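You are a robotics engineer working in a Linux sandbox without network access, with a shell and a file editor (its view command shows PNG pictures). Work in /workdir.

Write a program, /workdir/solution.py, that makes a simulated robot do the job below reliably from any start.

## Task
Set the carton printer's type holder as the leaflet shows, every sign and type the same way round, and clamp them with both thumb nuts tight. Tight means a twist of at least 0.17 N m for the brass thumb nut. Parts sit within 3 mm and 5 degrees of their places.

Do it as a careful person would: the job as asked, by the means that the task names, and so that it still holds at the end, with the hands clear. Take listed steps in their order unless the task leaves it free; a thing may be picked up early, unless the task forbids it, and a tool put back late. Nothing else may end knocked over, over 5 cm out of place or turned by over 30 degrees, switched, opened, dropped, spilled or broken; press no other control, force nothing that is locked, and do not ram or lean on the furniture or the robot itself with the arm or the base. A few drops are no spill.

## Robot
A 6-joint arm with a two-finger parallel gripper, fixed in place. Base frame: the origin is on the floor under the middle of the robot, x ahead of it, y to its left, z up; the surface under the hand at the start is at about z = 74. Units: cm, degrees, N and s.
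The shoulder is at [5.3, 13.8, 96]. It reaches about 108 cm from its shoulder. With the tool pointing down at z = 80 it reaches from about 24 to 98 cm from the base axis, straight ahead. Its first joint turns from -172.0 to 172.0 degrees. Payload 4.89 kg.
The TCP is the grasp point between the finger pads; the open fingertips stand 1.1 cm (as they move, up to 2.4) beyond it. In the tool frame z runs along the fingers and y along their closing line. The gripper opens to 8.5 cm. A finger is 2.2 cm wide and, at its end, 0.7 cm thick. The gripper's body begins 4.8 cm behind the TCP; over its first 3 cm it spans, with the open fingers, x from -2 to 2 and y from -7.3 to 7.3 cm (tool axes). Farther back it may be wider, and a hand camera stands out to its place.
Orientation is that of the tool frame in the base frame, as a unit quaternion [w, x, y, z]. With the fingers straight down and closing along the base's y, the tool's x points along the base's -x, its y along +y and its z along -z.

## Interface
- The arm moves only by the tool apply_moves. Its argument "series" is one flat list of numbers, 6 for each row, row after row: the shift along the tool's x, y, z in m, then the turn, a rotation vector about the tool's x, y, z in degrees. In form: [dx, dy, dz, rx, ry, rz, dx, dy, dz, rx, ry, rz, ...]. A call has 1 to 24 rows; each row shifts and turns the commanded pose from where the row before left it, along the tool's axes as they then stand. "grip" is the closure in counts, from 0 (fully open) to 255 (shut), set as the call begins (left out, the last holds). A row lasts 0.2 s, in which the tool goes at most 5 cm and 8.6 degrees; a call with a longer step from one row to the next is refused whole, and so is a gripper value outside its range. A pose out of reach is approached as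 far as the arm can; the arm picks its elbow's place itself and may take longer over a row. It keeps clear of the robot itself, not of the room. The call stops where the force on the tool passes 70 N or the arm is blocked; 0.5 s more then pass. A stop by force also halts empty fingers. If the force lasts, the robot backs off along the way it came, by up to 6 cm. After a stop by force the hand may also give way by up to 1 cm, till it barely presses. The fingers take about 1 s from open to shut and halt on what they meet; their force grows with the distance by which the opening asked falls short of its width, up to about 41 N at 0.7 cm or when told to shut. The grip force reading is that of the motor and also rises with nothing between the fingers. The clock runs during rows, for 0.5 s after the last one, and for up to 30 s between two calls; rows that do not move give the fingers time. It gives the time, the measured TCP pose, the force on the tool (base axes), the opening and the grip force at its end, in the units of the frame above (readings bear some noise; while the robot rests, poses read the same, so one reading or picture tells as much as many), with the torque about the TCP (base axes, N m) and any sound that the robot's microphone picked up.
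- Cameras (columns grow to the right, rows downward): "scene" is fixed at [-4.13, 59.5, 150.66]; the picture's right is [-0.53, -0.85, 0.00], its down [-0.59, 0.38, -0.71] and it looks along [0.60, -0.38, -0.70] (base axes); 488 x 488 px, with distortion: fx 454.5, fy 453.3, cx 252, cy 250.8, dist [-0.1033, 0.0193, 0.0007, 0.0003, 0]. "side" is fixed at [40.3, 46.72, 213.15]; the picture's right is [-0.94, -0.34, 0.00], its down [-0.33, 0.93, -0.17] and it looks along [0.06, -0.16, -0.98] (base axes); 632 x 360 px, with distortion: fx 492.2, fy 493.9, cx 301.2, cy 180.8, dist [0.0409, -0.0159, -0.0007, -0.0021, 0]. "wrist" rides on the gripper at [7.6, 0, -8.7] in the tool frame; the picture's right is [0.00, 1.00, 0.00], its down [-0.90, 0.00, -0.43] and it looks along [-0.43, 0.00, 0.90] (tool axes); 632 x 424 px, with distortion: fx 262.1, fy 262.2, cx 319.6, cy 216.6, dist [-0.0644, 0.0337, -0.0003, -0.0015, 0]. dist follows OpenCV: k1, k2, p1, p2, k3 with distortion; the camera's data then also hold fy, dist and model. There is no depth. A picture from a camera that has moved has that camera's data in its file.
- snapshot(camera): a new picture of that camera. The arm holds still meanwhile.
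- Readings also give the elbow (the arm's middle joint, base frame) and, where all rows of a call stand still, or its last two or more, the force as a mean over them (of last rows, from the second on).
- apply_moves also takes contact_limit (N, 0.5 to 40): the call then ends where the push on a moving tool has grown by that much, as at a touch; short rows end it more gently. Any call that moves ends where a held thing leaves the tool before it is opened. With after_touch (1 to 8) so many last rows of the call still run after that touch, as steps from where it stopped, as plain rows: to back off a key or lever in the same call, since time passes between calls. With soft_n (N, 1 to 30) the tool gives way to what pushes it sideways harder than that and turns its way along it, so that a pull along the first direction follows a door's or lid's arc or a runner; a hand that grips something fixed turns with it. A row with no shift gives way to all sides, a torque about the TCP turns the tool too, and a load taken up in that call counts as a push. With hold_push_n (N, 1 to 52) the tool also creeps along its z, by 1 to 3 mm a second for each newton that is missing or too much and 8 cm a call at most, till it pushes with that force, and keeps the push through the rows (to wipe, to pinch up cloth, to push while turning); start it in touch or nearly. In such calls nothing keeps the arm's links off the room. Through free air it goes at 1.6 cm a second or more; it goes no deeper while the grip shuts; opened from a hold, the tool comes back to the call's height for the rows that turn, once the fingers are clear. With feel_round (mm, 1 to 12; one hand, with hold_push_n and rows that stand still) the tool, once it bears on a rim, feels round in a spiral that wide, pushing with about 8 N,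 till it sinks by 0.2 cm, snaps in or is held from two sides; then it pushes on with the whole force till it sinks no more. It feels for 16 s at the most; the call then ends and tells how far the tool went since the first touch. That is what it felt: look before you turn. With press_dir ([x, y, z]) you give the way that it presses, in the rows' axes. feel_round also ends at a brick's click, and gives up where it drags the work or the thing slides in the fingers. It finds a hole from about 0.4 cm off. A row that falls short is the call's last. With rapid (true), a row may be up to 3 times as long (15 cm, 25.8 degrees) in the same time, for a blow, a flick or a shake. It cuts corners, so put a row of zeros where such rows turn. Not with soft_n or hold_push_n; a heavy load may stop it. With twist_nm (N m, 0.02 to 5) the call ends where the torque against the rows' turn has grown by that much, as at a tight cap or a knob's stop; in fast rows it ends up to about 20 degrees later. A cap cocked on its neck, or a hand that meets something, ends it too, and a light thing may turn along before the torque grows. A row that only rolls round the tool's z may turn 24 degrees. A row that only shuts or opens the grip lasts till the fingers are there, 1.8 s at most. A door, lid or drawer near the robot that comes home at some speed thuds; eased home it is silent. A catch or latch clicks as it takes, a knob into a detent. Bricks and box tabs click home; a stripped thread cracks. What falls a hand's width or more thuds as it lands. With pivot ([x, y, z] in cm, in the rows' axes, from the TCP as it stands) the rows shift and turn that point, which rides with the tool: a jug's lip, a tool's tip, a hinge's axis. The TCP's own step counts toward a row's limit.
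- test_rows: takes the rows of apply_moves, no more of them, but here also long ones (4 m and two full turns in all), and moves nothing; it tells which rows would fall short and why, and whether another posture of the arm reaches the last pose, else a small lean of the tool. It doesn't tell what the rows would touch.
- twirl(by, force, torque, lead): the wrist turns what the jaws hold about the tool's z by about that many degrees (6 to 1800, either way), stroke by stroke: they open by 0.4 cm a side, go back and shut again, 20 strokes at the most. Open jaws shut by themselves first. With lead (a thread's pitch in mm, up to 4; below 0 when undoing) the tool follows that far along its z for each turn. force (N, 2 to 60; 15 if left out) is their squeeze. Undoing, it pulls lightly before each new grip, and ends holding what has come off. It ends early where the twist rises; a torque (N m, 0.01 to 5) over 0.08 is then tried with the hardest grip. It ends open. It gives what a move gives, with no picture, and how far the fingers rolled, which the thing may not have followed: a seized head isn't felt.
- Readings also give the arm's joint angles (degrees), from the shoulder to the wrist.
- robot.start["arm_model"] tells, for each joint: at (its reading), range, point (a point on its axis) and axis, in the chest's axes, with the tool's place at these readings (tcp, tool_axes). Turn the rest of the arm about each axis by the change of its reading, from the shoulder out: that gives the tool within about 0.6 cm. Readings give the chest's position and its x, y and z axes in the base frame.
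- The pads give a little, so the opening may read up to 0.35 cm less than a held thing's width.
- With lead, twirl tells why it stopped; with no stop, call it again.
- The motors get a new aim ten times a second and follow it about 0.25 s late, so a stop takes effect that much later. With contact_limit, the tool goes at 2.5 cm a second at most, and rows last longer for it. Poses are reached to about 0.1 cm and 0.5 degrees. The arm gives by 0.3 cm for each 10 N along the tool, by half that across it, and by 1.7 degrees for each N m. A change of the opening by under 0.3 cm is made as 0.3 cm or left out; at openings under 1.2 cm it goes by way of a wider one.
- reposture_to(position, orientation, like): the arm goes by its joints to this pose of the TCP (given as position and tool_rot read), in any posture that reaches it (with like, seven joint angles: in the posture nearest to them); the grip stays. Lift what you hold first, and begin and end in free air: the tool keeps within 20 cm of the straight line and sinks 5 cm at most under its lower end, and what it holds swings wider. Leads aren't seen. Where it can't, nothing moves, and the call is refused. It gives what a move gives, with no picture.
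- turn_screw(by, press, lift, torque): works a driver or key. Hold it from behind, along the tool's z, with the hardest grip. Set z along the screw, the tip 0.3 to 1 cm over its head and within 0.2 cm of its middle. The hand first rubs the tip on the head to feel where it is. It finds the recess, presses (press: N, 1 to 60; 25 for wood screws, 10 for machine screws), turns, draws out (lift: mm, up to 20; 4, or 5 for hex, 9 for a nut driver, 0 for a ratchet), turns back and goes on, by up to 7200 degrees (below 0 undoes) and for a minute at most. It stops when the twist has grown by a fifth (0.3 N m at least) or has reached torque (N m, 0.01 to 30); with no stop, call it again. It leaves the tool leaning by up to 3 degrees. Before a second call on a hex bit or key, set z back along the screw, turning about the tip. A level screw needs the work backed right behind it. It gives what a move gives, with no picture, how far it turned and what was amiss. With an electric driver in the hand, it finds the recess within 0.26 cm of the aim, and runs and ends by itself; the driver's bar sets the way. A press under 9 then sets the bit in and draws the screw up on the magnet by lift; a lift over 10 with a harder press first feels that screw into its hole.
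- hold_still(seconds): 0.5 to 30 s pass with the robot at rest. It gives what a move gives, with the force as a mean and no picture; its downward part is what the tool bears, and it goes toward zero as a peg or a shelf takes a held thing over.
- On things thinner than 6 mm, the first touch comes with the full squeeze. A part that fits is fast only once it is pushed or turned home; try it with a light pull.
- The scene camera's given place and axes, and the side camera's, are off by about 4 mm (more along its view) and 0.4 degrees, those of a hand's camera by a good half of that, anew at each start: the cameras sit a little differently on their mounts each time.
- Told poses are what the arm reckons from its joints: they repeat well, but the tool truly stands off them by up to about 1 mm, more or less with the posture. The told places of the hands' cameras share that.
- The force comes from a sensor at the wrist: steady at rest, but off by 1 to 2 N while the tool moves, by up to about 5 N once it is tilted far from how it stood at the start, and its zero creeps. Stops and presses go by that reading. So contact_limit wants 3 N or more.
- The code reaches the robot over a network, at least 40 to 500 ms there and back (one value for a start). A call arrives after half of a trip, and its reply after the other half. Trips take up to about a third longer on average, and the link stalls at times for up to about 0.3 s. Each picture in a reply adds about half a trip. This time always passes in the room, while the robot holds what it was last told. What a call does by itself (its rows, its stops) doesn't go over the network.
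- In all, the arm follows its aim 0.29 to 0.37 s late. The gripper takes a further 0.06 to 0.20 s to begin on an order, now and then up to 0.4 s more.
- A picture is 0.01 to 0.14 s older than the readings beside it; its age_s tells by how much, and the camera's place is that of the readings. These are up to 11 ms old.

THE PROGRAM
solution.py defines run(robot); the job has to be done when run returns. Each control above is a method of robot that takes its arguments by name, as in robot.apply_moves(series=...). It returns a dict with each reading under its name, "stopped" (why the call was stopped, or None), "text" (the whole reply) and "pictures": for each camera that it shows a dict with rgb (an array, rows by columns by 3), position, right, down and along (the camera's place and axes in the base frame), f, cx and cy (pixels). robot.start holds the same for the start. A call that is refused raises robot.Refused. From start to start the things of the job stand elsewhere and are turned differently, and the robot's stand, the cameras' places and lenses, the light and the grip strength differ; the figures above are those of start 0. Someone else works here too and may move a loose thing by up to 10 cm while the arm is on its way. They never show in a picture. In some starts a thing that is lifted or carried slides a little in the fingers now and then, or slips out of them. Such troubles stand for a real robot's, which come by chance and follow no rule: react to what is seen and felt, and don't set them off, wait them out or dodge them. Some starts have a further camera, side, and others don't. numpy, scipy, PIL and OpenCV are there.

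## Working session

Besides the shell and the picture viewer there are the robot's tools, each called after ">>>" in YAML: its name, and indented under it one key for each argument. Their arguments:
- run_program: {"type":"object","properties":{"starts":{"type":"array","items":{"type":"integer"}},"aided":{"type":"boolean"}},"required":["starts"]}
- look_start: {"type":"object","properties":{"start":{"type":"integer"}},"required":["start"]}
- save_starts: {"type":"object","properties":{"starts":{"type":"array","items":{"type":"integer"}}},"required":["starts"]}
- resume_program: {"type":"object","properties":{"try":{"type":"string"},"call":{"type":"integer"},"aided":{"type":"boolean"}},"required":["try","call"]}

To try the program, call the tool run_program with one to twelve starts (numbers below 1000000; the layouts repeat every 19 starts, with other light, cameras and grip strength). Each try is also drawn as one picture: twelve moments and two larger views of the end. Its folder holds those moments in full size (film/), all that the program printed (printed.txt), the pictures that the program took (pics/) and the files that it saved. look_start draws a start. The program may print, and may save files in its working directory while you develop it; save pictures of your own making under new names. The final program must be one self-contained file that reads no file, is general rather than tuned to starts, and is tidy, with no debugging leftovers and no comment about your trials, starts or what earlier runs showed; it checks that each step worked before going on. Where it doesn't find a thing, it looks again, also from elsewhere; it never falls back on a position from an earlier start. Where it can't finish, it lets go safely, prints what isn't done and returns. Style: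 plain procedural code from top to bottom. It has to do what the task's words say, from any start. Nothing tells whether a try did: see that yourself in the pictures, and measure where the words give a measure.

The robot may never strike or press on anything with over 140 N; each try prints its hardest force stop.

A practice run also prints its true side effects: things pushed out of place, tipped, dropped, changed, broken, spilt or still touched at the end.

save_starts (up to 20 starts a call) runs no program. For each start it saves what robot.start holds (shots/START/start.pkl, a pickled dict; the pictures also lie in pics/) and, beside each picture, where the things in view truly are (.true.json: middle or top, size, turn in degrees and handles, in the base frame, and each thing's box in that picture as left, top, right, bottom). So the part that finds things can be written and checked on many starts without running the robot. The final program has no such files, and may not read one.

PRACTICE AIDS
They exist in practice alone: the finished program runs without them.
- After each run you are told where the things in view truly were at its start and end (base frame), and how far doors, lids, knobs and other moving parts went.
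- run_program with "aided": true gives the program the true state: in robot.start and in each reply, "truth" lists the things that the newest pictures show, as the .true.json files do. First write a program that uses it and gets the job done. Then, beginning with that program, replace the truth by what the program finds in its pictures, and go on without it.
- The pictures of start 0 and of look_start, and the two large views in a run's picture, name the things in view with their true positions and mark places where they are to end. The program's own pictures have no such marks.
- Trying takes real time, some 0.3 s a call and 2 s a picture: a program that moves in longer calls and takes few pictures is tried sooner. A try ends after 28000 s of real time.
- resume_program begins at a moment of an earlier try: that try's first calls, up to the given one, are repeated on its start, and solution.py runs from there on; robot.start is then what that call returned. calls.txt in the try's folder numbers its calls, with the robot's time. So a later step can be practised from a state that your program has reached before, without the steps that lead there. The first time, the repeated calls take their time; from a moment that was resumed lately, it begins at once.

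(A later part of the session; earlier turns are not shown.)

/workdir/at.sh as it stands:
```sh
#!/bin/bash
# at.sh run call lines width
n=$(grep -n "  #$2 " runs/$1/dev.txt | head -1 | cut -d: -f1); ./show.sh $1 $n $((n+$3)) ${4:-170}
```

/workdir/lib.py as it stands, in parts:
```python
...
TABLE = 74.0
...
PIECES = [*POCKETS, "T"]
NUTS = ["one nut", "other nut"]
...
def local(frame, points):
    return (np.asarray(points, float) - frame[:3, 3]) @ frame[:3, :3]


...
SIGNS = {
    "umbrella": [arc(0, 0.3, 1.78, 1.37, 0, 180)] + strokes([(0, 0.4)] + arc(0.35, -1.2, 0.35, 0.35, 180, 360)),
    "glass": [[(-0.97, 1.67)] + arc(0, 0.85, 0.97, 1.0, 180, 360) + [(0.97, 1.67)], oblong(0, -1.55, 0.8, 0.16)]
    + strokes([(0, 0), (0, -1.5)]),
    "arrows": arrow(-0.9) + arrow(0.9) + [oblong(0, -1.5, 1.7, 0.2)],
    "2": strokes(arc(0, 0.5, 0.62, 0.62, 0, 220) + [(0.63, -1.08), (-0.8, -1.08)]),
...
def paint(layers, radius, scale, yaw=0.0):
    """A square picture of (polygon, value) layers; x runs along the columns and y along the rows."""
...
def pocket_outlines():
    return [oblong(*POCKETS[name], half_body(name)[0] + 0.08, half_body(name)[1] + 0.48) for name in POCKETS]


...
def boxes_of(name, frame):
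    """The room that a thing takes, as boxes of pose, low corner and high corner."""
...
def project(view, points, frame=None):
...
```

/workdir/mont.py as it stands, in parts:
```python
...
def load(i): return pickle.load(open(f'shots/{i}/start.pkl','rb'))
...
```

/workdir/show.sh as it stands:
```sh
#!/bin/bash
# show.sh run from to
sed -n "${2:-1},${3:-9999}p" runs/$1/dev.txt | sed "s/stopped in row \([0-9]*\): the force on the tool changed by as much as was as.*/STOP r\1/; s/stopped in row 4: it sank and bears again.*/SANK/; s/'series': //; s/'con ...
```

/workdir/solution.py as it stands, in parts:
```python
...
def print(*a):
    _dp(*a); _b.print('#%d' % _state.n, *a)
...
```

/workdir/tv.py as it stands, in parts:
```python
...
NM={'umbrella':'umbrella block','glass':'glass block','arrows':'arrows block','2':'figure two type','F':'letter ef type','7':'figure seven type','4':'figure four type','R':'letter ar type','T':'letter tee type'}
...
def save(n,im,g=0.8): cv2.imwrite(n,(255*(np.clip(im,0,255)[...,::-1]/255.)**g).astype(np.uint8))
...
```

>>> run_program:
  starts: [14,15,16,17,18,10]
  aided: true

```text
start 14: the program ran to its end; ended at 486 s after 271 calls; force stops 0; side effects: none; picture: runs/018_start14/film.png
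truly, at the start (base frame, cm): type holder middle [63.5, 31.7, 76.0], turned -51.0 degrees; arrows block middle [28.8, 34.9, 75.5], turned 26.0 degrees; glass block middle [39.7, 48.4, 75.5], turned -4.0 degrees; umbrella block middle [44.7, 60.3, 75.5], turned 132.0 degrees; letter ar type middle [92.5, 17.6, 75.5], turned -99.0 degrees; figure four type middle [82.6, 22.4, 75.5], turned -59.0 degrees; figure seven type middle [43.3, 19.9, 75.5], turned 165.0 degrees; letter ef type middle [34.6, 28.9, 75.5], turned -42.0 degrees; figure two type middle [55.2, 6.4, 75.5], turned -36.0 degrees; clamp bar middle [52.6, 24.2, 74.9], turned -37.0 degrees; brass thumb nut middle [53.7, 49.7, 74.7], turned 131.0 degrees; brass thumb nut middle [41.3, 39.5, 74.7], turned 105.0 degrees; leaflet middle [77.2, 54.5, 87.3], turned -34.0 degrees
truly, at the end (base frame, cm): type holder middle [63.5, 31.7, 76.0], turned -51.0 degrees; arrows block middle [69.4, 29.6, 76.6], turned -51.0 degrees; glass block middle [66.0, 33.7, 76.6], turned -51.0 degrees; umbrella block middle [62.5, 37.9, 76.6], turned -51.0 degrees; letter ar type middle [67.4, 24.6, 77.1], turned -91.0 degrees; figure four type middle [62.7, 27.0, 76.6], turned -51.0 degrees; figure seven type middle [60.7, 29.5, 76.6], turned -51.0 degrees; letter ef type middle [58.7, 32.0, 76.6], turned -51.0 degrees; figure two type middle [56.7, 34.4, 76.6], turned -51.0 degrees; clamp bar middle [60.5, 29.6, 79.3], turned -51.0 degrees; brass thumb nut middle [53.6, 42.0, 75.4], turned -79.0 degrees; brass thumb nut middle [65.4, 28.4, 76.3], turned -45.0 degrees; letter tee type middle [62.9, 6.4, 75.5], turned -45.0 degrees; leaflet middle [77.2, 54.5, 87.3], turned -34.0 degrees
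#15 normal 7
#167 DROP R row 5/9 in holder frame [21.18  8.87] z [74.0, 77.0] tilt 0 off 12.2
#188 DROP R row 6/6 in holder frame [ 7.99 -1.44] z [75.6, 78.6] tilt 0 off 2.7
#213 DROP bar row 5/5 in holder frame [-0.23 -3.67] z [77.9, 80.7] tilt 2 off 3.7
#232 DROP one nut row 33/33 in holder frame [-19.49   0.8 ] z [74.0, 75.4] tilt 0 off 7.9
#250 DROP one nut row 3/3 in holder frame [-14.22  -1.27] z [73.7, 77.0] tilt 133 off 2.6
#271 DROP other nut row 19/23 in holder frame [ 3.78 -0.61] z [75.6, 77.0] tilt 0 off 5.1
#271 The holder is set and clamped.
#271 real time 691

start 15: the program ran to its end; ended at 408 s after 244 calls; force stops 0; side effects: none; picture: runs/018_start15/film.png
truly, at the start (base frame, cm): type holder middle [67.8, 36.4, 76.0], turned -43.0 degrees; arrows block middle [39.6, 42.0, 75.5], turned -66.0 degrees; glass block middle [56.7, 55.6, 75.5], turned -131.0 degrees; umbrella block middle [51.8, 75.4, 75.5], turned -10.0 degrees; letter ar type middle [92.3, 30.3, 75.5], turned -32.0 degrees; figure four type middle [59.9, 15.2, 75.5], turned 158.0 degrees; figure seven type middle [65.6, 19.7, 75.5], turned -1.0 degrees; letter ef type middle [42.7, 52.8, 75.5], turned 135.0 degrees; figure two type middle [85.6, 2.5, 75.5], turned -122.0 degrees; clamp bar middle [48.2, 27.2, 74.9], turned 107.0 degrees; brass thumb nut middle [45.4, 45.6, 74.7], turned -55.0 degrees; brass thumb nut middle [33.9, 34.7, 74.7], turned -13.0 degrees
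truly, at the end (base frame, cm): type holder middle [67.8, 36.4, 76.0], turned -43.0 degrees; arrows block middle [73.9, 35.0, 76.6], turned -43.0 degrees; glass block middle [70.1, 38.8, 76.6], turned -43.0 degrees; umbrella block middle [66.1, 42.5, 76.6], turned -43.0 degrees; letter ar type middle [85.5, 23.9, 75.5], turned -134.0 degrees; figure four type middle [67.6, 31.6, 76.6], turned -44.0 degrees; figure seven type middle [65.4, 33.8, 76.6], turned -44.0 degrees; letter ef type middle [63.0, 36.0, 76.6], turned -43.0 degrees; figure two type middle [58.8, 31.7, 75.4], turned -108.0 degrees; clamp bar middle [53.5, 29.0, 74.9], turned 125.0 degrees; brass thumb nut middle [58.7, 50.7, 75.3], turned 175.0 degrees; brass thumb nut middle [65.5, 26.7, 74.7], turned -114.0 degrees; letter tee type middle [66.5, 9.9, 75.5], turned -45.0 degrees; leaflet middle [81.5, 57.9, 87.3], turned -55.0 degrees
#17 normal 6
#150 DROP 2 row 11/12 in holder frame [ -3.6  -10.22] z [74.0, 76.8] tilt 90 off 7.2
#157 X R lay awkwardly and is taken afresh from a free place
#183 DROP bar row 3/7 in holder frame [ -6.   -15.53] z [74.0, 75.9] tilt 0 off 9.0
#204 DROP bar row 3/5 in holder frame [ -5.28 -15.27] z [73.3, 76.4] tilt 132 off 15.2
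#223 DROP one nut row 32/34 in holder frame [-16.45   4.05] z [73.5, 77.0] tilt 90 off 6.5
#244 DROP other nut row 17/24 in holder frame [ 5.   -8.68] z [74.0, 75.4] tilt 180 off 3.2
#244 The holder is set and clamped.
#244 real time 551

start 16: the program ran to its end; ended at 526 s after 255 calls; force stops 0; side effects: none; picture: runs/018_start16/film.png
truly, at the start (base frame, cm): type holder middle [53.0, 24.1, 76.0], turned -49.0 degrees; arrows block middle [24.3, 25.1, 75.5], turned -39.0 degrees; glass block middle [32.5, 30.4, 75.5], turned -12.0 degrees; umbrella block middle [37.9, 54.6, 75.5], turned -162.0 degrees; letter ar type middle [66.0, 5.7, 75.5], turned -120.0 degrees; figure four type middle [72.8, 9.8, 75.5], turned -120.0 degrees; figure seven type middle [77.3, 0.7, 75.5], turned -16.0 degrees; letter ef type middle [31.6, 18.5, 75.5], turned 37.0 degrees; figure two type middle [42.0, 5.3, 75.5], turned 167.0 degrees; clamp bar middle [49.0, 9.1, 74.9], turned -39.0 degrees; brass thumb nut middle [35.7, 37.3, 74.7], turned -134.0 degrees; brass thumb nut middle [67.6, 29.7, 74.7], turned -156.0 degrees; letter tee type middle [59.4, -4.2, 75.5], turned -45.0 degrees
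truly, at the end (base frame, cm): type holder middle [53.0, 24.1, 76.0], turned -49.0 degrees; arrows block middle [59.1, 22.2, 76.6], turned -49.0 degrees; glass block middle [55.4, 26.3, 76.6], turned -48.0 degrees; umbrella block middle [51.8, 30.3, 76.6], turned -48.0 degrees; letter ar type middle [67.5, 4.1, 75.4], turned -174.0 degrees; figure four type middle [59.4, 16.9, 78.4], turned -33.0 degrees; figure seven type middle [55.7, 17.3, 77.1], turned -35.0 degrees; letter ef type middle [48.3, 24.2, 76.6], turned -48.0 degrees; figure two type middle [46.1, 26.6, 76.6], turned -48.0 degrees; clamp bar middle [48.1, 16.2, 74.9], turned -50.0 degrees; brass thumb nut middle [53.0, 21.9, 76.3], turned -81.0 degrees; brass thumb nut middle [60.2, 34.6, 74.7], turned -2.0 degrees; letter tee type middle [59.4, -4.2, 75.5], turned -45.0 degrees; leaflet middle [77.6, 40.9, 87.3], turned -41.0 degrees
#15 normal 4
#108 DROP 2 row 20/20 in holder frame [-6.42 -3.57] z [75.1, 78.1] tilt 0 off 0.1
#129 DROP 7 row 9/10 in holder frame [ 7.39 -2.42] z [75.6, 78.6] tilt 0 off 7.4
#150 DROP 4 row 8/10 in holder frame [ 9.65 -0.02] z [76.3, 80.5] tilt 50 off 7.5
#171 DROP R row 6/10 in holder frame [19.13 -5.45] z [74.0, 77.0] tilt 180 off 9.5
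#192 DROP bar row 4/5 in holder frame [ 4.33 -8.92] z [74.0, 75.9] tilt 0 off 10.7
#213 DROP bar row 3/4 in holder frame [ 2.7  -8.95] z [73.3, 76.4] tilt 132 off 9.7
#234 DROP one nut row 9/15 in holder frame [-3.09 12.3 ] z [74.0, 75.4] tilt 180 off 9.2
#255 DROP other nut row 8/10 in holder frame [ 1.67 -1.51] z [75.6, 77.0] tilt 0 off 10.2
#255 The holder is set and clamped.
#255 real time 683

start 17: the program ran to its end; ended at 548 s after 291 calls; force stops 0; side effects: pp nut1 on the floor; picture: runs/018_start17/film.png
truly, at the start (base frame, cm): type holder middle [67.8, 22.3, 76.0], turned -55.0 degrees; arrows block middle [43.8, 58.3, 75.5], turned 88.0 degrees; glass block middle [46.6, 35.5, 75.5], turned 91.0 degrees; umbrella block middle [51.6, 52.2, 75.5], turned -143.0 degrees; letter ar type middle [66.3, -12.8, 75.5], turned -145.0 degrees; figure four type middle [93.8, 8.3, 75.5], turned -96.0 degrees; figure seven type middle [82.8, -13.5, 75.5], turned 178.0 degrees; letter ef type middle [39.0, 29.2, 75.5], turned 105.0 degrees; figure two type middle [79.5, -3.0, 75.5], turned 71.0 degrees; clamp bar middle [54.5, 9.3, 74.9], turned -48.0 degrees; brass thumb nut middle [43.2, 44.5, 74.7], turned -68.0 degrees; brass thumb nut middle [46.0, 9.1, 74.7], turned 116.0 degrees; letter tee type middle [66.5, -4.2, 75.5], turned -45.0 degrees
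truly, at the end (base frame, cm): type holder middle [67.8, 22.3, 76.0], turned -55.0 degrees; arrows block middle [73.5, 19.8, 76.6], turned -55.0 degrees; glass block middle [70.4, 24.1, 76.6], turned -54.0 degrees; umbrella block middle [67.3, 28.6, 76.6], turned -55.0 degrees; letter ar type middle [72.2, -2.1, 75.4], turned 136.0 degrees; figure four type middle [77.5, 13.9, 76.6], turned -68.0 degrees; figure seven type middle [70.9, 3.8, 75.4], turned 90.0 degrees; letter ef type middle [57.5, 22.0, 75.4], turned 14.0 degrees; figure two type middle [78.0, -0.6, 75.5], turned 60.0 degrees; clamp bar middle [59.1, 14.4, 74.9], turned -47.0 degrees; brass thumb nut middle [47.3, 42.3, 74.7], turned 176.0 degrees; brass thumb nut middle [282.4, -206.8, 1.3], turned -171.0 degrees; letter tee type middle [66.4, -4.3, 75.5], turned -46.0 degrees
#17 normal 3
#27 DEV slid umbrella 3.42 -> 4.05 [([67.3, 28.6, 80.2], -55.0, 0)]
#81 X 2 slipped out of the fingers
#103 DROP F row 10/21 in holder frame [-14.55 -12.85] z [74.0, 77.0] tilt 0 off 3.5
#125 DROP F row 27/35 in holder frame [-6.16 -5.94] z [75.6, 78.6] tilt 0 off 1.2
#146 DROP 7 row 11/17 in holder frame [16.82 -8.39] z [74.0, 76.8] tilt 90 off 8.1
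#167 DROP 4 row 7/9 in holder frame [12.43  3.  ] z [75.1, 78.1] tilt 0 off 11.3
#188 DROP R row 8/13 in holder frame [ 22.35 -10.63] z [74.0, 76.8] tilt 90 off 10.9
#208 DROP bar row 2/6 in holder frame [  2.34 -16.22] z [74.0, 75.9] tilt 0 off 9.1
#229 DROP bar row 5/6 in holder frame [  1.31 -11.66] z [73.3, 76.4] tilt 132 off 11.8
#251 DROP one nut row 26/35 in holder frame [-32.42  -7.05] z [74.0, 75.4] tilt 0 off 22.7
#259 X one nut slipped out of the fingers
#263 other nut is not where it was
#291 X not found: other nut
#291 The holder is set and clamped.
#291 real time 720

start 18: the program ran to its end; ended at 521 s after 299 calls; force stops 0; side effects: none; picture: runs/018_start18/film.png
truly, at the start (base frame, cm): type holder middle [73.1, 30.5, 76.0], turned -50.0 degrees; arrows block middle [53.3, 42.1, 75.5], turned 150.0 degrees; glass block middle [39.1, 39.7, 75.5], turned -166.0 degrees; umbrella block middle [66.5, 65.3, 75.5], turned 36.0 degrees; letter ar type middle [94.9, 6.1, 75.5], turned 17.0 degrees; figure four type middle [69.6, -3.4, 75.5], turned -59.0 degrees; figure seven type middle [97.9, 14.3, 75.5], turned 99.0 degrees; letter ef type middle [47.5, 49.2, 75.5], turned -44.0 degrees; figure two type middle [82.8, 3.9, 75.5], turned -137.0 degrees; clamp bar middle [62.2, 17.8, 74.9], turned 132.0 degrees; brass thumb nut middle [45.9, 31.9, 74.7], turned -166.0 degrees; brass thumb nut middle [60.9, 11.5, 74.7], turned 77.0 degrees; letter tee type middle [73.5, 2.8, 75.5], turned -45.0 degrees
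truly, at the end (base frame, cm): type holder middle [73.1, 30.5, 76.0], turned -50.0 degrees; arrows block middle [79.0, 28.3, 76.6], turned -50.0 degrees; glass block middle [75.6, 32.5, 76.6], turned -50.0 degrees; umbrella block middle [72.0, 36.7, 76.6], turned -50.0 degrees; letter ar type middle [74.3, 23.2, 76.6], turned -50.0 degrees; figure four type middle [72.4, 25.7, 76.6], turned -50.0 degrees; figure seven type middle [70.2, 28.2, 76.6], turned -50.0 degrees; letter ef type middle [68.3, 30.6, 76.6], turned -50.0 degrees; figure two type middle [66.2, 33.1, 76.6], turned -50.0 degrees; clamp bar middle [70.7, 27.8, 79.0], turned 131.0 degrees; brass thumb nut middle [80.2, 24.0, 76.1], turned 88.0 degrees; brass thumb nut middle [67.7, 38.6, 75.8], turned -70.0 degrees; letter tee type middle [73.5, 2.8, 75.5], turned -45.0 degrees; leaflet middle [90.3, 48.8, 87.3], turned -45.0 degrees
#17 normal 8
#60 umbrella lay awkwardly and is taken afresh from a free place
#164 7 lay awkwardly and is taken afresh from a free place
#217 DROP bar row 3/6 in holder frame [  1.8  -11.27] z [74.0, 75.9] tilt 0 off 8.4
#238 DROP bar row 4/4 in holder frame [ 0.53 -3.58] z [78.1, 80.0] tilt 0 off 4.1
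#257 DROP one nut row 32/35 in holder frame [-9.69  1.03] z [75.1, 76.5] tilt 180 off 2.5
#278 DROP other nut row 15/23 in holder frame [-0.58 -8.51] z [74.0, 75.4] tilt 0 off 4.9
#299 DROP other nut row 11/13 in holder frame [9.53 1.29] z [75.0, 77.1] tilt 167 off 2.7
#299 The holder is set and clamped.
#299 real time 728

start 10: the program ran to its end; ended at 580 s after 273 calls; force stops 0; side effects: none; picture: runs/018_start10/film.png
truly, at the start (base frame, cm): type holder middle [53.5, 30.6, 76.0], turned -42.0 degrees; arrows block middle [45.0, 49.0, 75.5], turned 48.0 degrees; glass block middle [26.5, 44.7, 75.5], turned -172.0 degrees; umbrella block middle [28.9, 21.0, 75.5], turned -54.0 degrees; letter ar type middle [71.8, 5.7, 75.5], turned 149.0 degrees; figure four type middle [82.3, -3.6, 75.5], turned -159.0 degrees; figure seven type middle [62.8, 4.8, 75.5], turned 26.0 degrees; letter ef type middle [31.2, 35.9, 75.5], turned 112.0 degrees; figure two type middle [87.6, 16.9, 75.5], turned -121.0 degrees; clamp bar middle [46.7, 14.4, 74.9], turned 112.0 degrees; brass thumb nut middle [38.9, 6.2, 74.7], turned -83.0 degrees; brass thumb nut middle [65.0, 10.5, 74.7], turned -113.0 degrees; letter tee type middle [55.9, -0.7, 75.5], turned -45.0 degrees
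truly, at the end (base frame, cm): type holder middle [53.5, 30.6, 76.0], turned -42.0 degrees; arrows block middle [50.3, 44.5, 76.3], turned 13.0 degrees; glass block middle [46.4, 35.6, 78.2], turned -86.0 degrees; umbrella block middle [38.9, 29.9, 76.0], turned -74.0 degrees; letter ar type middle [30.1, 31.9, 75.5], turned -133.0 degrees; figure four type middle [63.4, 19.3, 75.5], turned -43.0 degrees; figure seven type middle [51.8, 26.2, 77.1], turned -64.0 degrees; letter ef type middle [43.9, 28.8, 76.3], turned -133.0 degrees; figure two type middle [50.6, 20.9, 75.5], turned 90.0 degrees; clamp bar middle [46.6, 14.1, 74.9], turned 112.0 degrees; brass thumb nut middle [51.8, 15.8, 74.7], turned 40.0 degrees; brass thumb nut middle [49.0, 30.7, 75.8], turned -88.0 degrees; letter tee type middle [55.9, -0.7, 75.5], turned -45.0 degrees; leaflet middle [71.9, 44.4, 87.3], turned -41.0 degrees
#15 normal 0
#36 DROP umbrella row 6/8 in holder frame [-9.57 -8.88] z [74.0, 78.5] tilt 19 off 12.9
#57 DROP glass row 13/18 in holder frame [-8.52 -1.35] z [75.6, 80.7] tilt 32 off 4.3
#79 DROP arrows row 6/13 in holder frame [-11.79   8.04] z [74.0, 78.6] tilt 15 off 7.8
#100 DROP 2 row 13/13 in holder frame [ 4.51 -9.04] z [74.0, 77.0] tilt 180 off 12.1
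#121 DROP F row 19/27 in holder frame [-5.93 -7.95] z [74.0, 78.8] tilt 57 off 2.9
#143 DROP 7 row 36/38 in holder frame [ 1.77 -4.34] z [75.6, 78.6] tilt 0 off 1.9
#164 DROP 4 row 12/16 in holder frame [16.14 -2.31] z [74.0, 77.0] tilt 0 off 7.6
#184 DROP 4 row 2/5 in holder frame [15.64 -2.37] z [74.0, 77.0] tilt 0 off 9.2
#205 DROP R row 12/23 in holder frame [19.44 -5.12] z [74.0, 77.0] tilt 0 off 3.3
#211 X R lay awkwardly and is taken afresh from a free place
#222 bar is not where it was
#233 X bar slipped out of the fingers
#252 DROP one nut row 8/10 in holder frame [-3.34 -2.95] z [75.1, 76.5] tilt 0 off 8.8
#273 DROP other nut row 12/24 in holder frame [  8.86 -11.96] z [74.0, 75.4] tilt 180 off 0.4
#273 The holder is set and clamped.
#273 real time 670
```

```bash
cd /workdir && grep -H -B4 -A1 "slipped out" runs/018*/dev.txt | sed "s/'series': //; s/runs\///; s/\/dev.txt//" | cut -c1-220; ./at.sh 018_start17 251 12 200
```

```text
018_start10-   #231 498s apply {1, 'grip': 255} -> [47.43 12.59 77.44] h-68.0 gap 0.60 F[-1.4, 0.0, -0.3]  
018_start10-   #232 snap
018_start10- measure_load [-1.93 -0.02  3.44] y-179.5 l0.0 q1.00 true [([46.7, 14.4, 75.0], 112.0, 0)]
018_start10-   #233 500s apply {3} -> [47.4  12.61 85.43] h-68.1 gap 0.00 F[-1.1, -0.7, -1.2] stopped in row 3: the held thing left the tool; the commanded pose is  
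018_start10:X bar slipped out of the fingers
018_start10-   #234 501s apply {2} -> [47.43 12.61 86.01] h-68.1 gap 0.00 F[-1.0, -0.5, -0.8]  
--
018_start17-   #79 snap
018_start17- measure_load [-0.01  0.01  3.49] y-179.9 l0.0 q0.95 true [([79.6, -3.0, 75.5], 72.0, 0)]
018_start17-   #80 150s apply {3} -> [79.53 -3.12 82.87] h-108.2 gap 3.60 F[0.0, -0.2, 0.4]  
018_start17-   #81 152s apply {14} -> [75.08  3.79 82.82] h-138.9 gap 0.00 F[0.1, 0.3, 1.0] stopped in row 4: the held thing left the tool; the commanded pose is  
018_start17:X 2 slipped out of the fingers
018_start17-   #82 153s apply {2} -> [75.08  3.78 86.  ] h-138.8 gap 0.00 F[-0.1, 0.0, 0.6]  
--
018_start17-   #257 484s apply {1, 'grip': 255} -> [43.22 44.56 76.89] h100.0 gap 2.45 F[0.1, -0.4, 1.3]  
018_start17-   #258 snap
018_start17- measure_load [0.02 0.04 2.89] y-0.0 l0.0 q0.91 true [([43.2, 44.5, 74.7], -68.0, 0), ([282.4, -206.8, 1.3], -171.0, 90)]
018_start17-   #259 486s apply {3} -> [43.28 44.48 82.73] h100.0 gap 0.00 F[-0.1, -0.4, 0.7] stopped in row 3: the held thing left the tool; the commanded pose is  
018_start17:X one nut slipped out of the fingers
018_start17-   #260 487s apply {2} -> [43.24 44.46 86.08] h100.0 gap 0.00 F[0.5, -0.6, 0.5]  
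   #251 snap
DROP one nut row 26/35 in holder frame [-32.42  -7.05] z [74.0, 75.4] tilt 0 off 22.7
   #252 475s {1, 'grip': 133} -> [56.81 26.34 88.09] h36.0 gap 4.08 F[0.4, -0.5, 0.8]  
   #253 478s {9} -> [43.25 44.49 84.13] h92.3 gap 4.08 F[0.5, -0.4, 1.0]  
   #254 snap
 take_stock one nut [43.25 44.55 74.  ] y0.0 l0.0
 approach one nut turn 100 tilt 0 open 4.1 score 0.57 [43.25 44.55 74.  ] y0.0 l0.0 true [([43.2, 44.5, 74.7], -68.0, 0), ([282.4, -206.8, 1.3], -171.0, 90)]
   #255 479s {2} -> [43.24 44.47 82.09] h100.0 gap 4.08 F[0.4, -0.1, 1.3]  
   #256 482s {12, cl: 6} -> [43.21 44.56 76.88] h100.0 gap 4.08 F[0.2, 0.0, 1.7]  
   #257 484s {1, 'grip': 255} -> [43.22 44.56 76.89] h100.0 gap 2.45 F[0.1, -0.4, 1.3]  
   #258 snap
 measure_load [0.02 0.04 2.89] y-0.0 l0.0 q0.91 true [([43.2, 44.5, 74.7], -68.0, 0), ([282.4, -206.8, 1.3], -171.0, 90)]
   #259 486s {3} -> [43.28 44.48 82.73] h100.0 gap 0.00 F[-0.1, -0.4, 0.7] stopped in row 3: the held thing left the tool; the commanded pose is  
```

```bash
cd /workdir && export OMP_NUM_THREADS=1 && cat > ds.py <<'E'
import pickle,glob,numpy as np,cv2
import lib as S
from tv import save,NM
def samples(pat='runs/01[78]_*/drop*.pkl'):
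    out=[]
    for f in sorted(glob.glob(pat)):
        d=pickle.load(open(f,'rb')); d['f']=f
        for v in d['views']: v.rgb=v.rgb.astype(np.float32)
        out.append(d)
    return out
def crop(v,c,r=6,n=150):
    p=S.project(v,np.array(c,float)); k=r*v.focal[0]/np.linalg.norm(v.frame[:3,3]-c)
    M=np.array([[2*k/n,0,p[0]-k],[0,2*k/n,p[1]-k]])
    return cv2.warpAffine(v.rgb,M,(n,n),flags=cv2.INTER_CUBIC|cv2.WARP_INVERSE_MAP)
if __name__=='__main__':
    D=[d for d in samples() if d['t']['tilt']>1 or d['t']['foot_top_z'][0]>74.2]
    rows=[]
    for d in D:
        t=[crop(v,d['t']['centre'],15 if d['name']=='bar' else 4.5,125) for v in d['views']]; t+= [t[0]*0]*(4-len(t))
        im=np.hstack(t); cv2.putText(im,'%s %d'%(d['name'],d['t']['tilt']),(3,14),0,0.5,(255,255,0),1); rows.append(im)
    print(len(rows)); rows+=[rows[0]*0]*(-len(rows)%3)
    save('a0.png',np.vstack([np.hstack(rows[k:k+3]) for k in range(0,len(rows),3)]))
E
python ds.py
```

```text
31
```

View /workdir/a0.png

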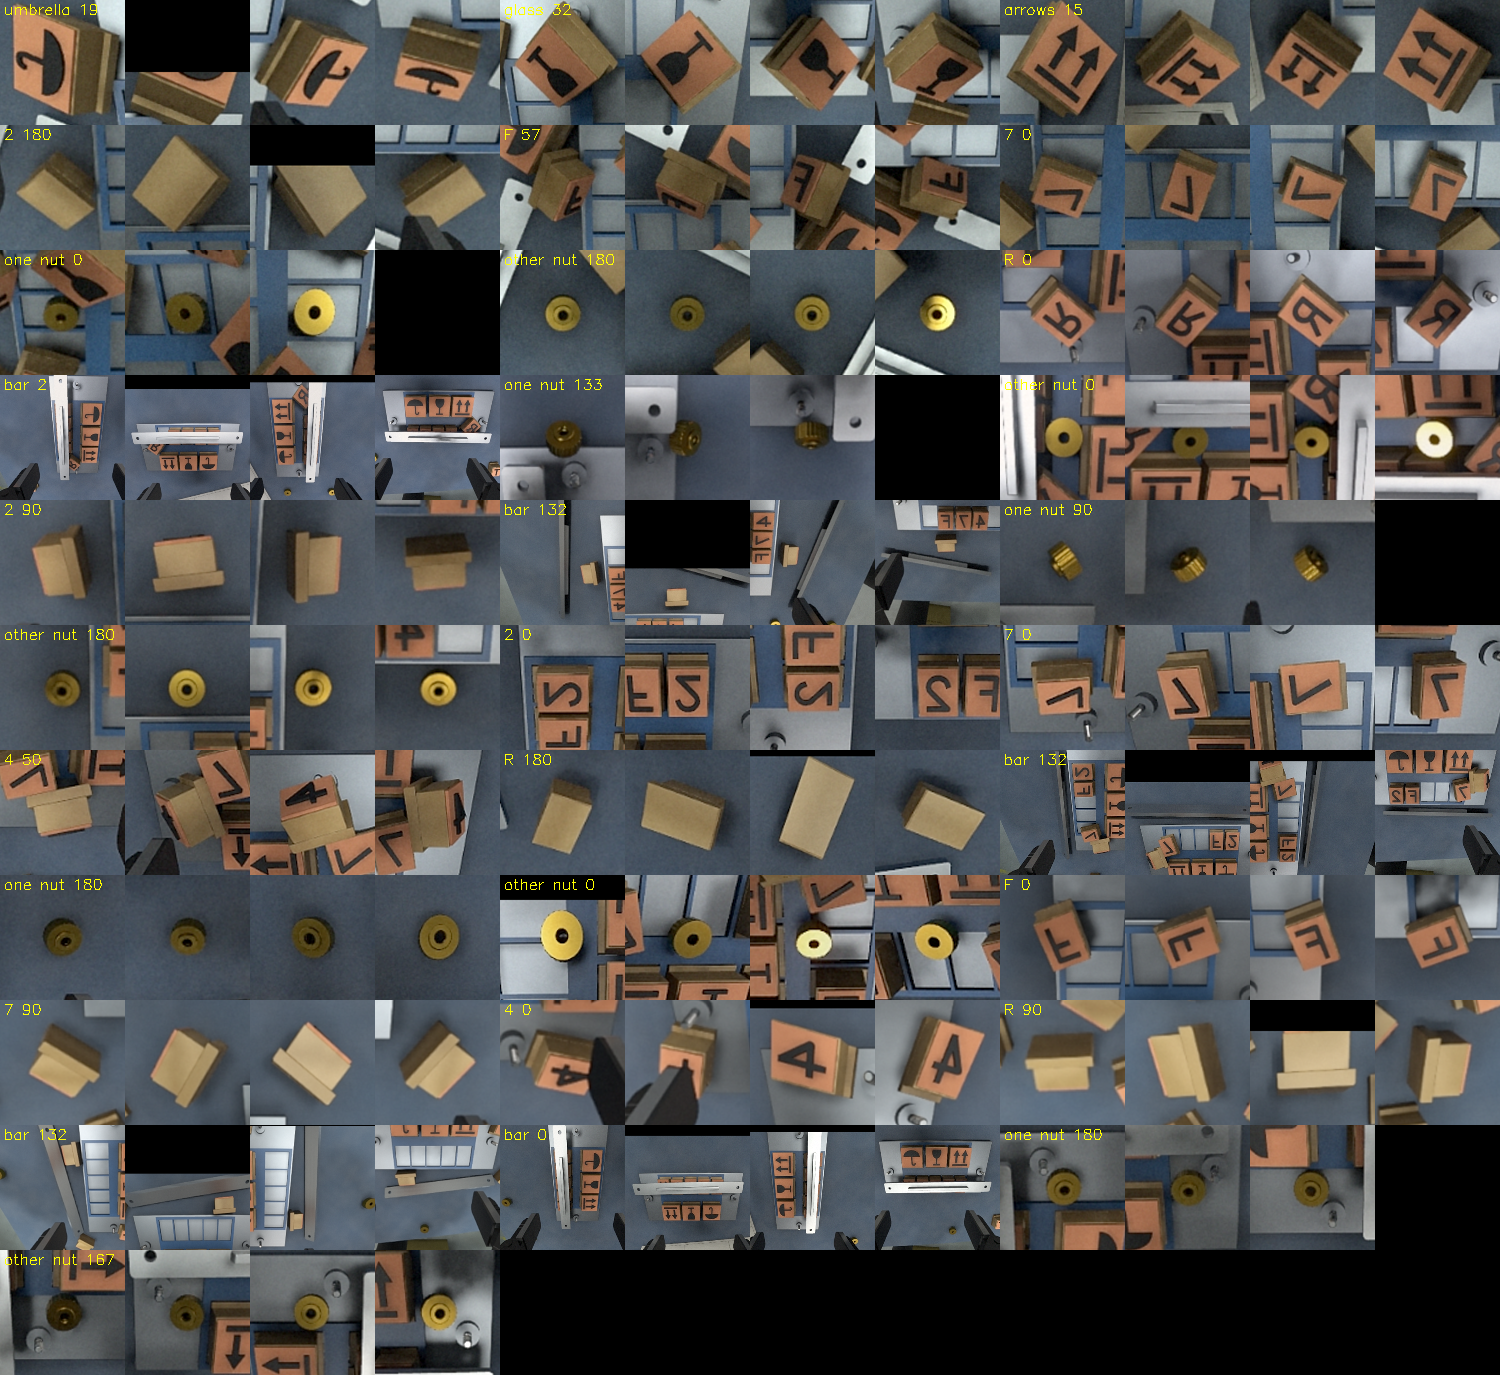

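```bash
cd /workdir && export OMP_NUM_THREADS=1 && cat > t14.py <<'E'
from ds import *
from lib import *
CLOTH,FRAME,STEEL,WOOD,RUBBER,INK,GOLD,UNKNOWN=range(8)
def inside(polys,p,r):
    m=paint([(q,1.0) for q in polys],r,20); i=np.clip(np.round(p[...,:2]*20).astype(int)+len(m)//2,0,len(m)-1); return m[i[...,1],i[...,0]]>0.5
def material(name,p):
    if name in PIECES: return np.where(p[...,2]<2.65,WOOD,np.where(inside(SIGNS[name],p,2.5),INK,RUBBER))
    if name=='holder': return np.where((p[...,2]>1.15)&(np.abs(p[...,0])<9)&~inside(pocket_outlines(),p,9),FRAME,STEEL)
    return np.full(p.shape[:-1],STEEL if name=='bar' else GOLD if name in NUTS else UNKNOWN)
def render(view,things):
    h,w=view.rgb.shape[:2]; uv=np.stack(np.meshgrid(np.arange(0,w,2),np.arange(0,h,2)),-1).astype(np.float32)
    K=np.array([[view.focal[0],0,view.centre[0]],[0,view.focal[1],view.centre[1]],[0,0,1]])
    xy=cv2.undistortPoints(uv.reshape(-1,1,2),K,np.array(view.lens,float)).reshape(*uv.shape)
    rays=np.dstack([xy,np.ones(xy.shape[:2])])@view.frame[:3,:3].T; eye=view.frame[:3,3]
    depth=np.where(rays[...,2]<-0.05,(TABLE-eye[2])/np.minimum(rays[...,2],-0.05),999); mat=np.full(depth.shape,CLOTH)
    for name,(f,lo,hi) in [(n,b) for n,F in things.items() for b in boxes_of(n,F)]+[('hand',b) for b in view.solids]:
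        e=local(f,eye); r=rays@f[:3,:3]+1e-9; a,b=(lo-e)/r,(hi-e)/r; t0,t1=np.minimum(a,b).max(-1),np.maximum(a,b).min(-1)
        hit=(t0<t1)&(t0>0)&(t0<depth); depth[hit]=t0[hit]; mat[hit]=material(name,e+r[hit]*t0[hit,None])
    mat[depth>45]=UNKNOWN
    return depth,mat
if __name__=='__main__':
    D=samples(); seen=set(); acc={}
    for d in D:
        run=d['f'].split('/')[1]
        if run in seen: continue
        seen.add(run); per={k:[] for k in range(7)}
        for v in d['views']:
            dep,mat=render(v,d['things']); c=np.log(cv2.GaussianBlur(v.rgb,None,0.8)[::2,::2]+6)
            ft=np.dstack([c[...,0]-c[...,1],c[...,1]-c[...,2],c[...,1]]); ref=np.median(ft[mat==CLOTH],0)
            for k in range(7):
                m=cv2.erode((mat==k).astype(np.uint8),np.ones((2,2) if k in(INK,FRAME) else (3,3),np.uint8))>0; per[k].append(ft[m]-ref)
        print(run,'ref',ref.round(2))
        for k in range(7):
            a=np.vstack(per[k]); acc.setdefault(k,[]).append(a[np.random.permutation(len(a))[:600]])
            if len(a): print('   ',k,len(a),np.median(a,0).round(2),np.percentile(a,10,0).round(2),np.percentile(a,90,0).round(2))
    im=np.zeros((600,1200,3),np.uint8); cols=[(255,120,0),(255,0,160),(255,255,255),(60,140,200),(0,0,255),(90,160,90),(0,255,255)]
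    for k in acc:
        for a in np.vstack(acc[k]):
            cv2.circle(im,(int(200+a[1]*250),int(450-a[0]*500)),1,cols[k],-1); cv2.circle(im,(int(800+a[1]*250),int(300-a[2]*170)),1,cols[k],-1)
    cv2.imwrite('a0.png',im)
E
python t14.py
```

```text
017_start6 ref [-0.14 -0.15  4.4 ]
    0 134402 [-0. -0.  0.] [-0.03 -0.02 -0.31] [0.05 0.16 0.18]
    1 1275 [-0.15 -0.14 -0.27] [-0.27 -0.21 -0.8 ] [ 0.01 -0.02  0.07]
    2 16022 [0.12 0.14 0.43] [0.09 0.11 0.1 ] [0.14 0.17 0.76]
    3 2357 [ 0.36  0.55 -0.5 ] [ 0.32  0.48 -0.89] [ 0.4   0.65 -0.03]
    4 7441 [0.59 0.49 0.38] [0.53 0.44 0.12] [0.62 0.51 0.58]
    5 1339 [ 0.29  0.23 -0.69] [ 0.13  0.14 -0.84] [ 0.53  0.4  -0.33]
    6 151 [ 0.34  1.07 -0.36] [ 0.14  0.39 -0.91] [ 0.41  1.21 -0.18]
018_start10 ref [-0.19 -0.12  4.34]
    0 90537 [-0. -0.  0.] [-0.03 -0.02 -0.27] [0.04 0.04 0.11]
    1 6963 [-0.13 -0.13  0.01] [-0.29 -0.21 -0.17] [-0.04 -0.06  0.29]
    2 34222 [0.1  0.11 0.43] [ 0.08  0.1  -0.13] [0.12 0.14 0.95]
    3 1355 [ 0.33  0.51 -0.64] [ 0.24  0.35 -0.97] [ 0.39  0.66 -0.12]
    4 1322 [0.57 0.49 0.41] [ 0.46  0.44 -0.06] [0.6  0.53 0.61]
    5 246 [ 0.35  0.29 -0.39] [ 0.14  0.18 -0.76] [0.55 0.46 0.23]
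    6 284 [ 0.28  1.06 -0.55] [ 0.1   0.24 -0.81] [ 0.39  1.3  -0.36]
018_start14 ref [-0.14 -0.2   4.42]
    0 132867 [-0. -0.  0.] [-0.02 -0.02 -0.24] [0.03 0.02 0.14]
    1 4551 [-0.05 -0.08 -0.  ] [-0.19 -0.17 -0.42] [0.04 0.01 0.28]
    2 16049 [0.11 0.14 0.56] [0.09 0.12 0.  ] [0.16 0.21 1.07]
    3 2238 [ 0.34  0.47 -0.71] [ 0.27  0.33 -1.23] [0.41 0.56 0.15]
    4 8450 [0.57 0.5  0.43] [0.5  0.45 0.15] [0.6  0.51 0.6 ]
    5 1547 [ 0.25  0.21 -0.46] [ 0.14  0.16 -0.72] [0.51 0.41 0.05]
    6 157 [ 0.26  0.99 -0.23] [ 0.06  0.12 -0.79] [0.38 1.07 0.05]
018_start15 ref [-0.12 -0.13  4.44]
    0 122748 [-0. -0.  0.] [-0.02 -0.02 -0.15] [0.03 0.03 0.12]
    1 5236 [-0.15 -0.14 -0.16] [-0.28 -0.21 -0.51] [-0.02 -0.04  0.04]
    2 19589 [0.1  0.12 0.28] [ 0.08  0.11 -0.1 ] [0.12 0.15 0.87]
    3 1713 [ 0.36  0.53 -0.32] [ 0.33  0.45 -0.87] [0.41 0.62 0.17]
    4 8432 [0.6  0.5  0.29] [0.55 0.46 0.01] [0.63 0.52 0.46]
    5 1901 [ 0.21  0.2  -0.65] [ 0.13  0.15 -1.1 ] [ 0.52  0.4  -0.33]
    6 465 [0.27 0.86 0.85] [ 0.16  0.55 -0.85] [0.36 1.17 1.13]
018_start16 ref [-0.16 -0.17  4.28]
    0 122776 [-0. -0.  0.] [-0.03 -0.02 -0.16] [0.04 0.03 0.13]
    1 5542 [-0.15 -0.15 -0.04] [-0.3  -0.22 -0.42] [-0.01 -0.03  0.22]
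    2 23694 [0.1  0.13 0.36] [ 0.08  0.11 -0.06] [0.14 0.17 0.94]
    3 2164 [ 0.36  0.55 -0.23] [ 0.32  0.47 -0.85] [0.42 0.62 0.25]
    4 6697 [0.6  0.5  0.36] [0.54 0.45 0.12] [0.63 0.52 0.55]
    5 1654 [ 0.16  0.17 -0.65] [ 0.11  0.13 -1.01] [ 0.48  0.37 -0.42]
    6 860 [ 0.32  0.95 -0.02] [ 0.16  0.44 -0.86] [0.42 1.25 1.14]
018_start17 ref [-0.15 -0.15  4.44]
    0 143377 [-0. -0. -0.] [-0.02 -0.02 -0.24] [0.04 0.1  0.16]
    1 4951 [-0.28 -0.22  0.06] [-0.35 -0.25 -0.04] [-0.15 -0.14  0.2 ]
    2 22579 [0.1  0.12 0.32] [ 0.08  0.11 -0.05] [0.13 0.16 1.01]
    3 1805 [ 0.36  0.57 -0.03] [ 0.33  0.5  -0.28] [0.39 0.62 0.38]
    4 2134 [0.57 0.5  0.57] [0.53 0.45 0.4 ] [0.58 0.51 0.64]
    5 445 [ 0.15  0.16 -0.72] [ 0.13  0.14 -0.82] [ 0.52  0.39 -0.5 ]
    6 976 [ 0.35  1.07 -0.1 ] [ 0.13  0.36 -0.83] [0.4 1.2 0.8]
018_start18 ref [-0.15 -0.14  4.44]
    0 137142 [-0. -0.  0.] [-0.03 -0.02 -0.16] [0.06 0.16 0.2 ]
    1 3305 [-0.08 -0.1  -0.22] [-0.19 -0.17 -0.46] [0.04 0.02 0.07]
    2 10504 [0.1  0.12 0.39] [0.08 0.11 0.06] [0.11 0.13 0.72]
    3 1117 [ 0.34  0.52 -0.27] [ 0.31  0.43 -0.93] [0.4  0.62 0.05]
    4 5732 [0.61 0.49 0.19] [ 0.54  0.45 -0.01] [0.63 0.51 0.37]
    5 1251 [ 0.31  0.24 -0.76] [ 0.13  0.15 -1.05] [ 0.54  0.41 -0.29]
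    6 287 [0.36 1.09 0.  ] [ 0.21  0.65 -0.95] [0.38 1.2  0.38]
```

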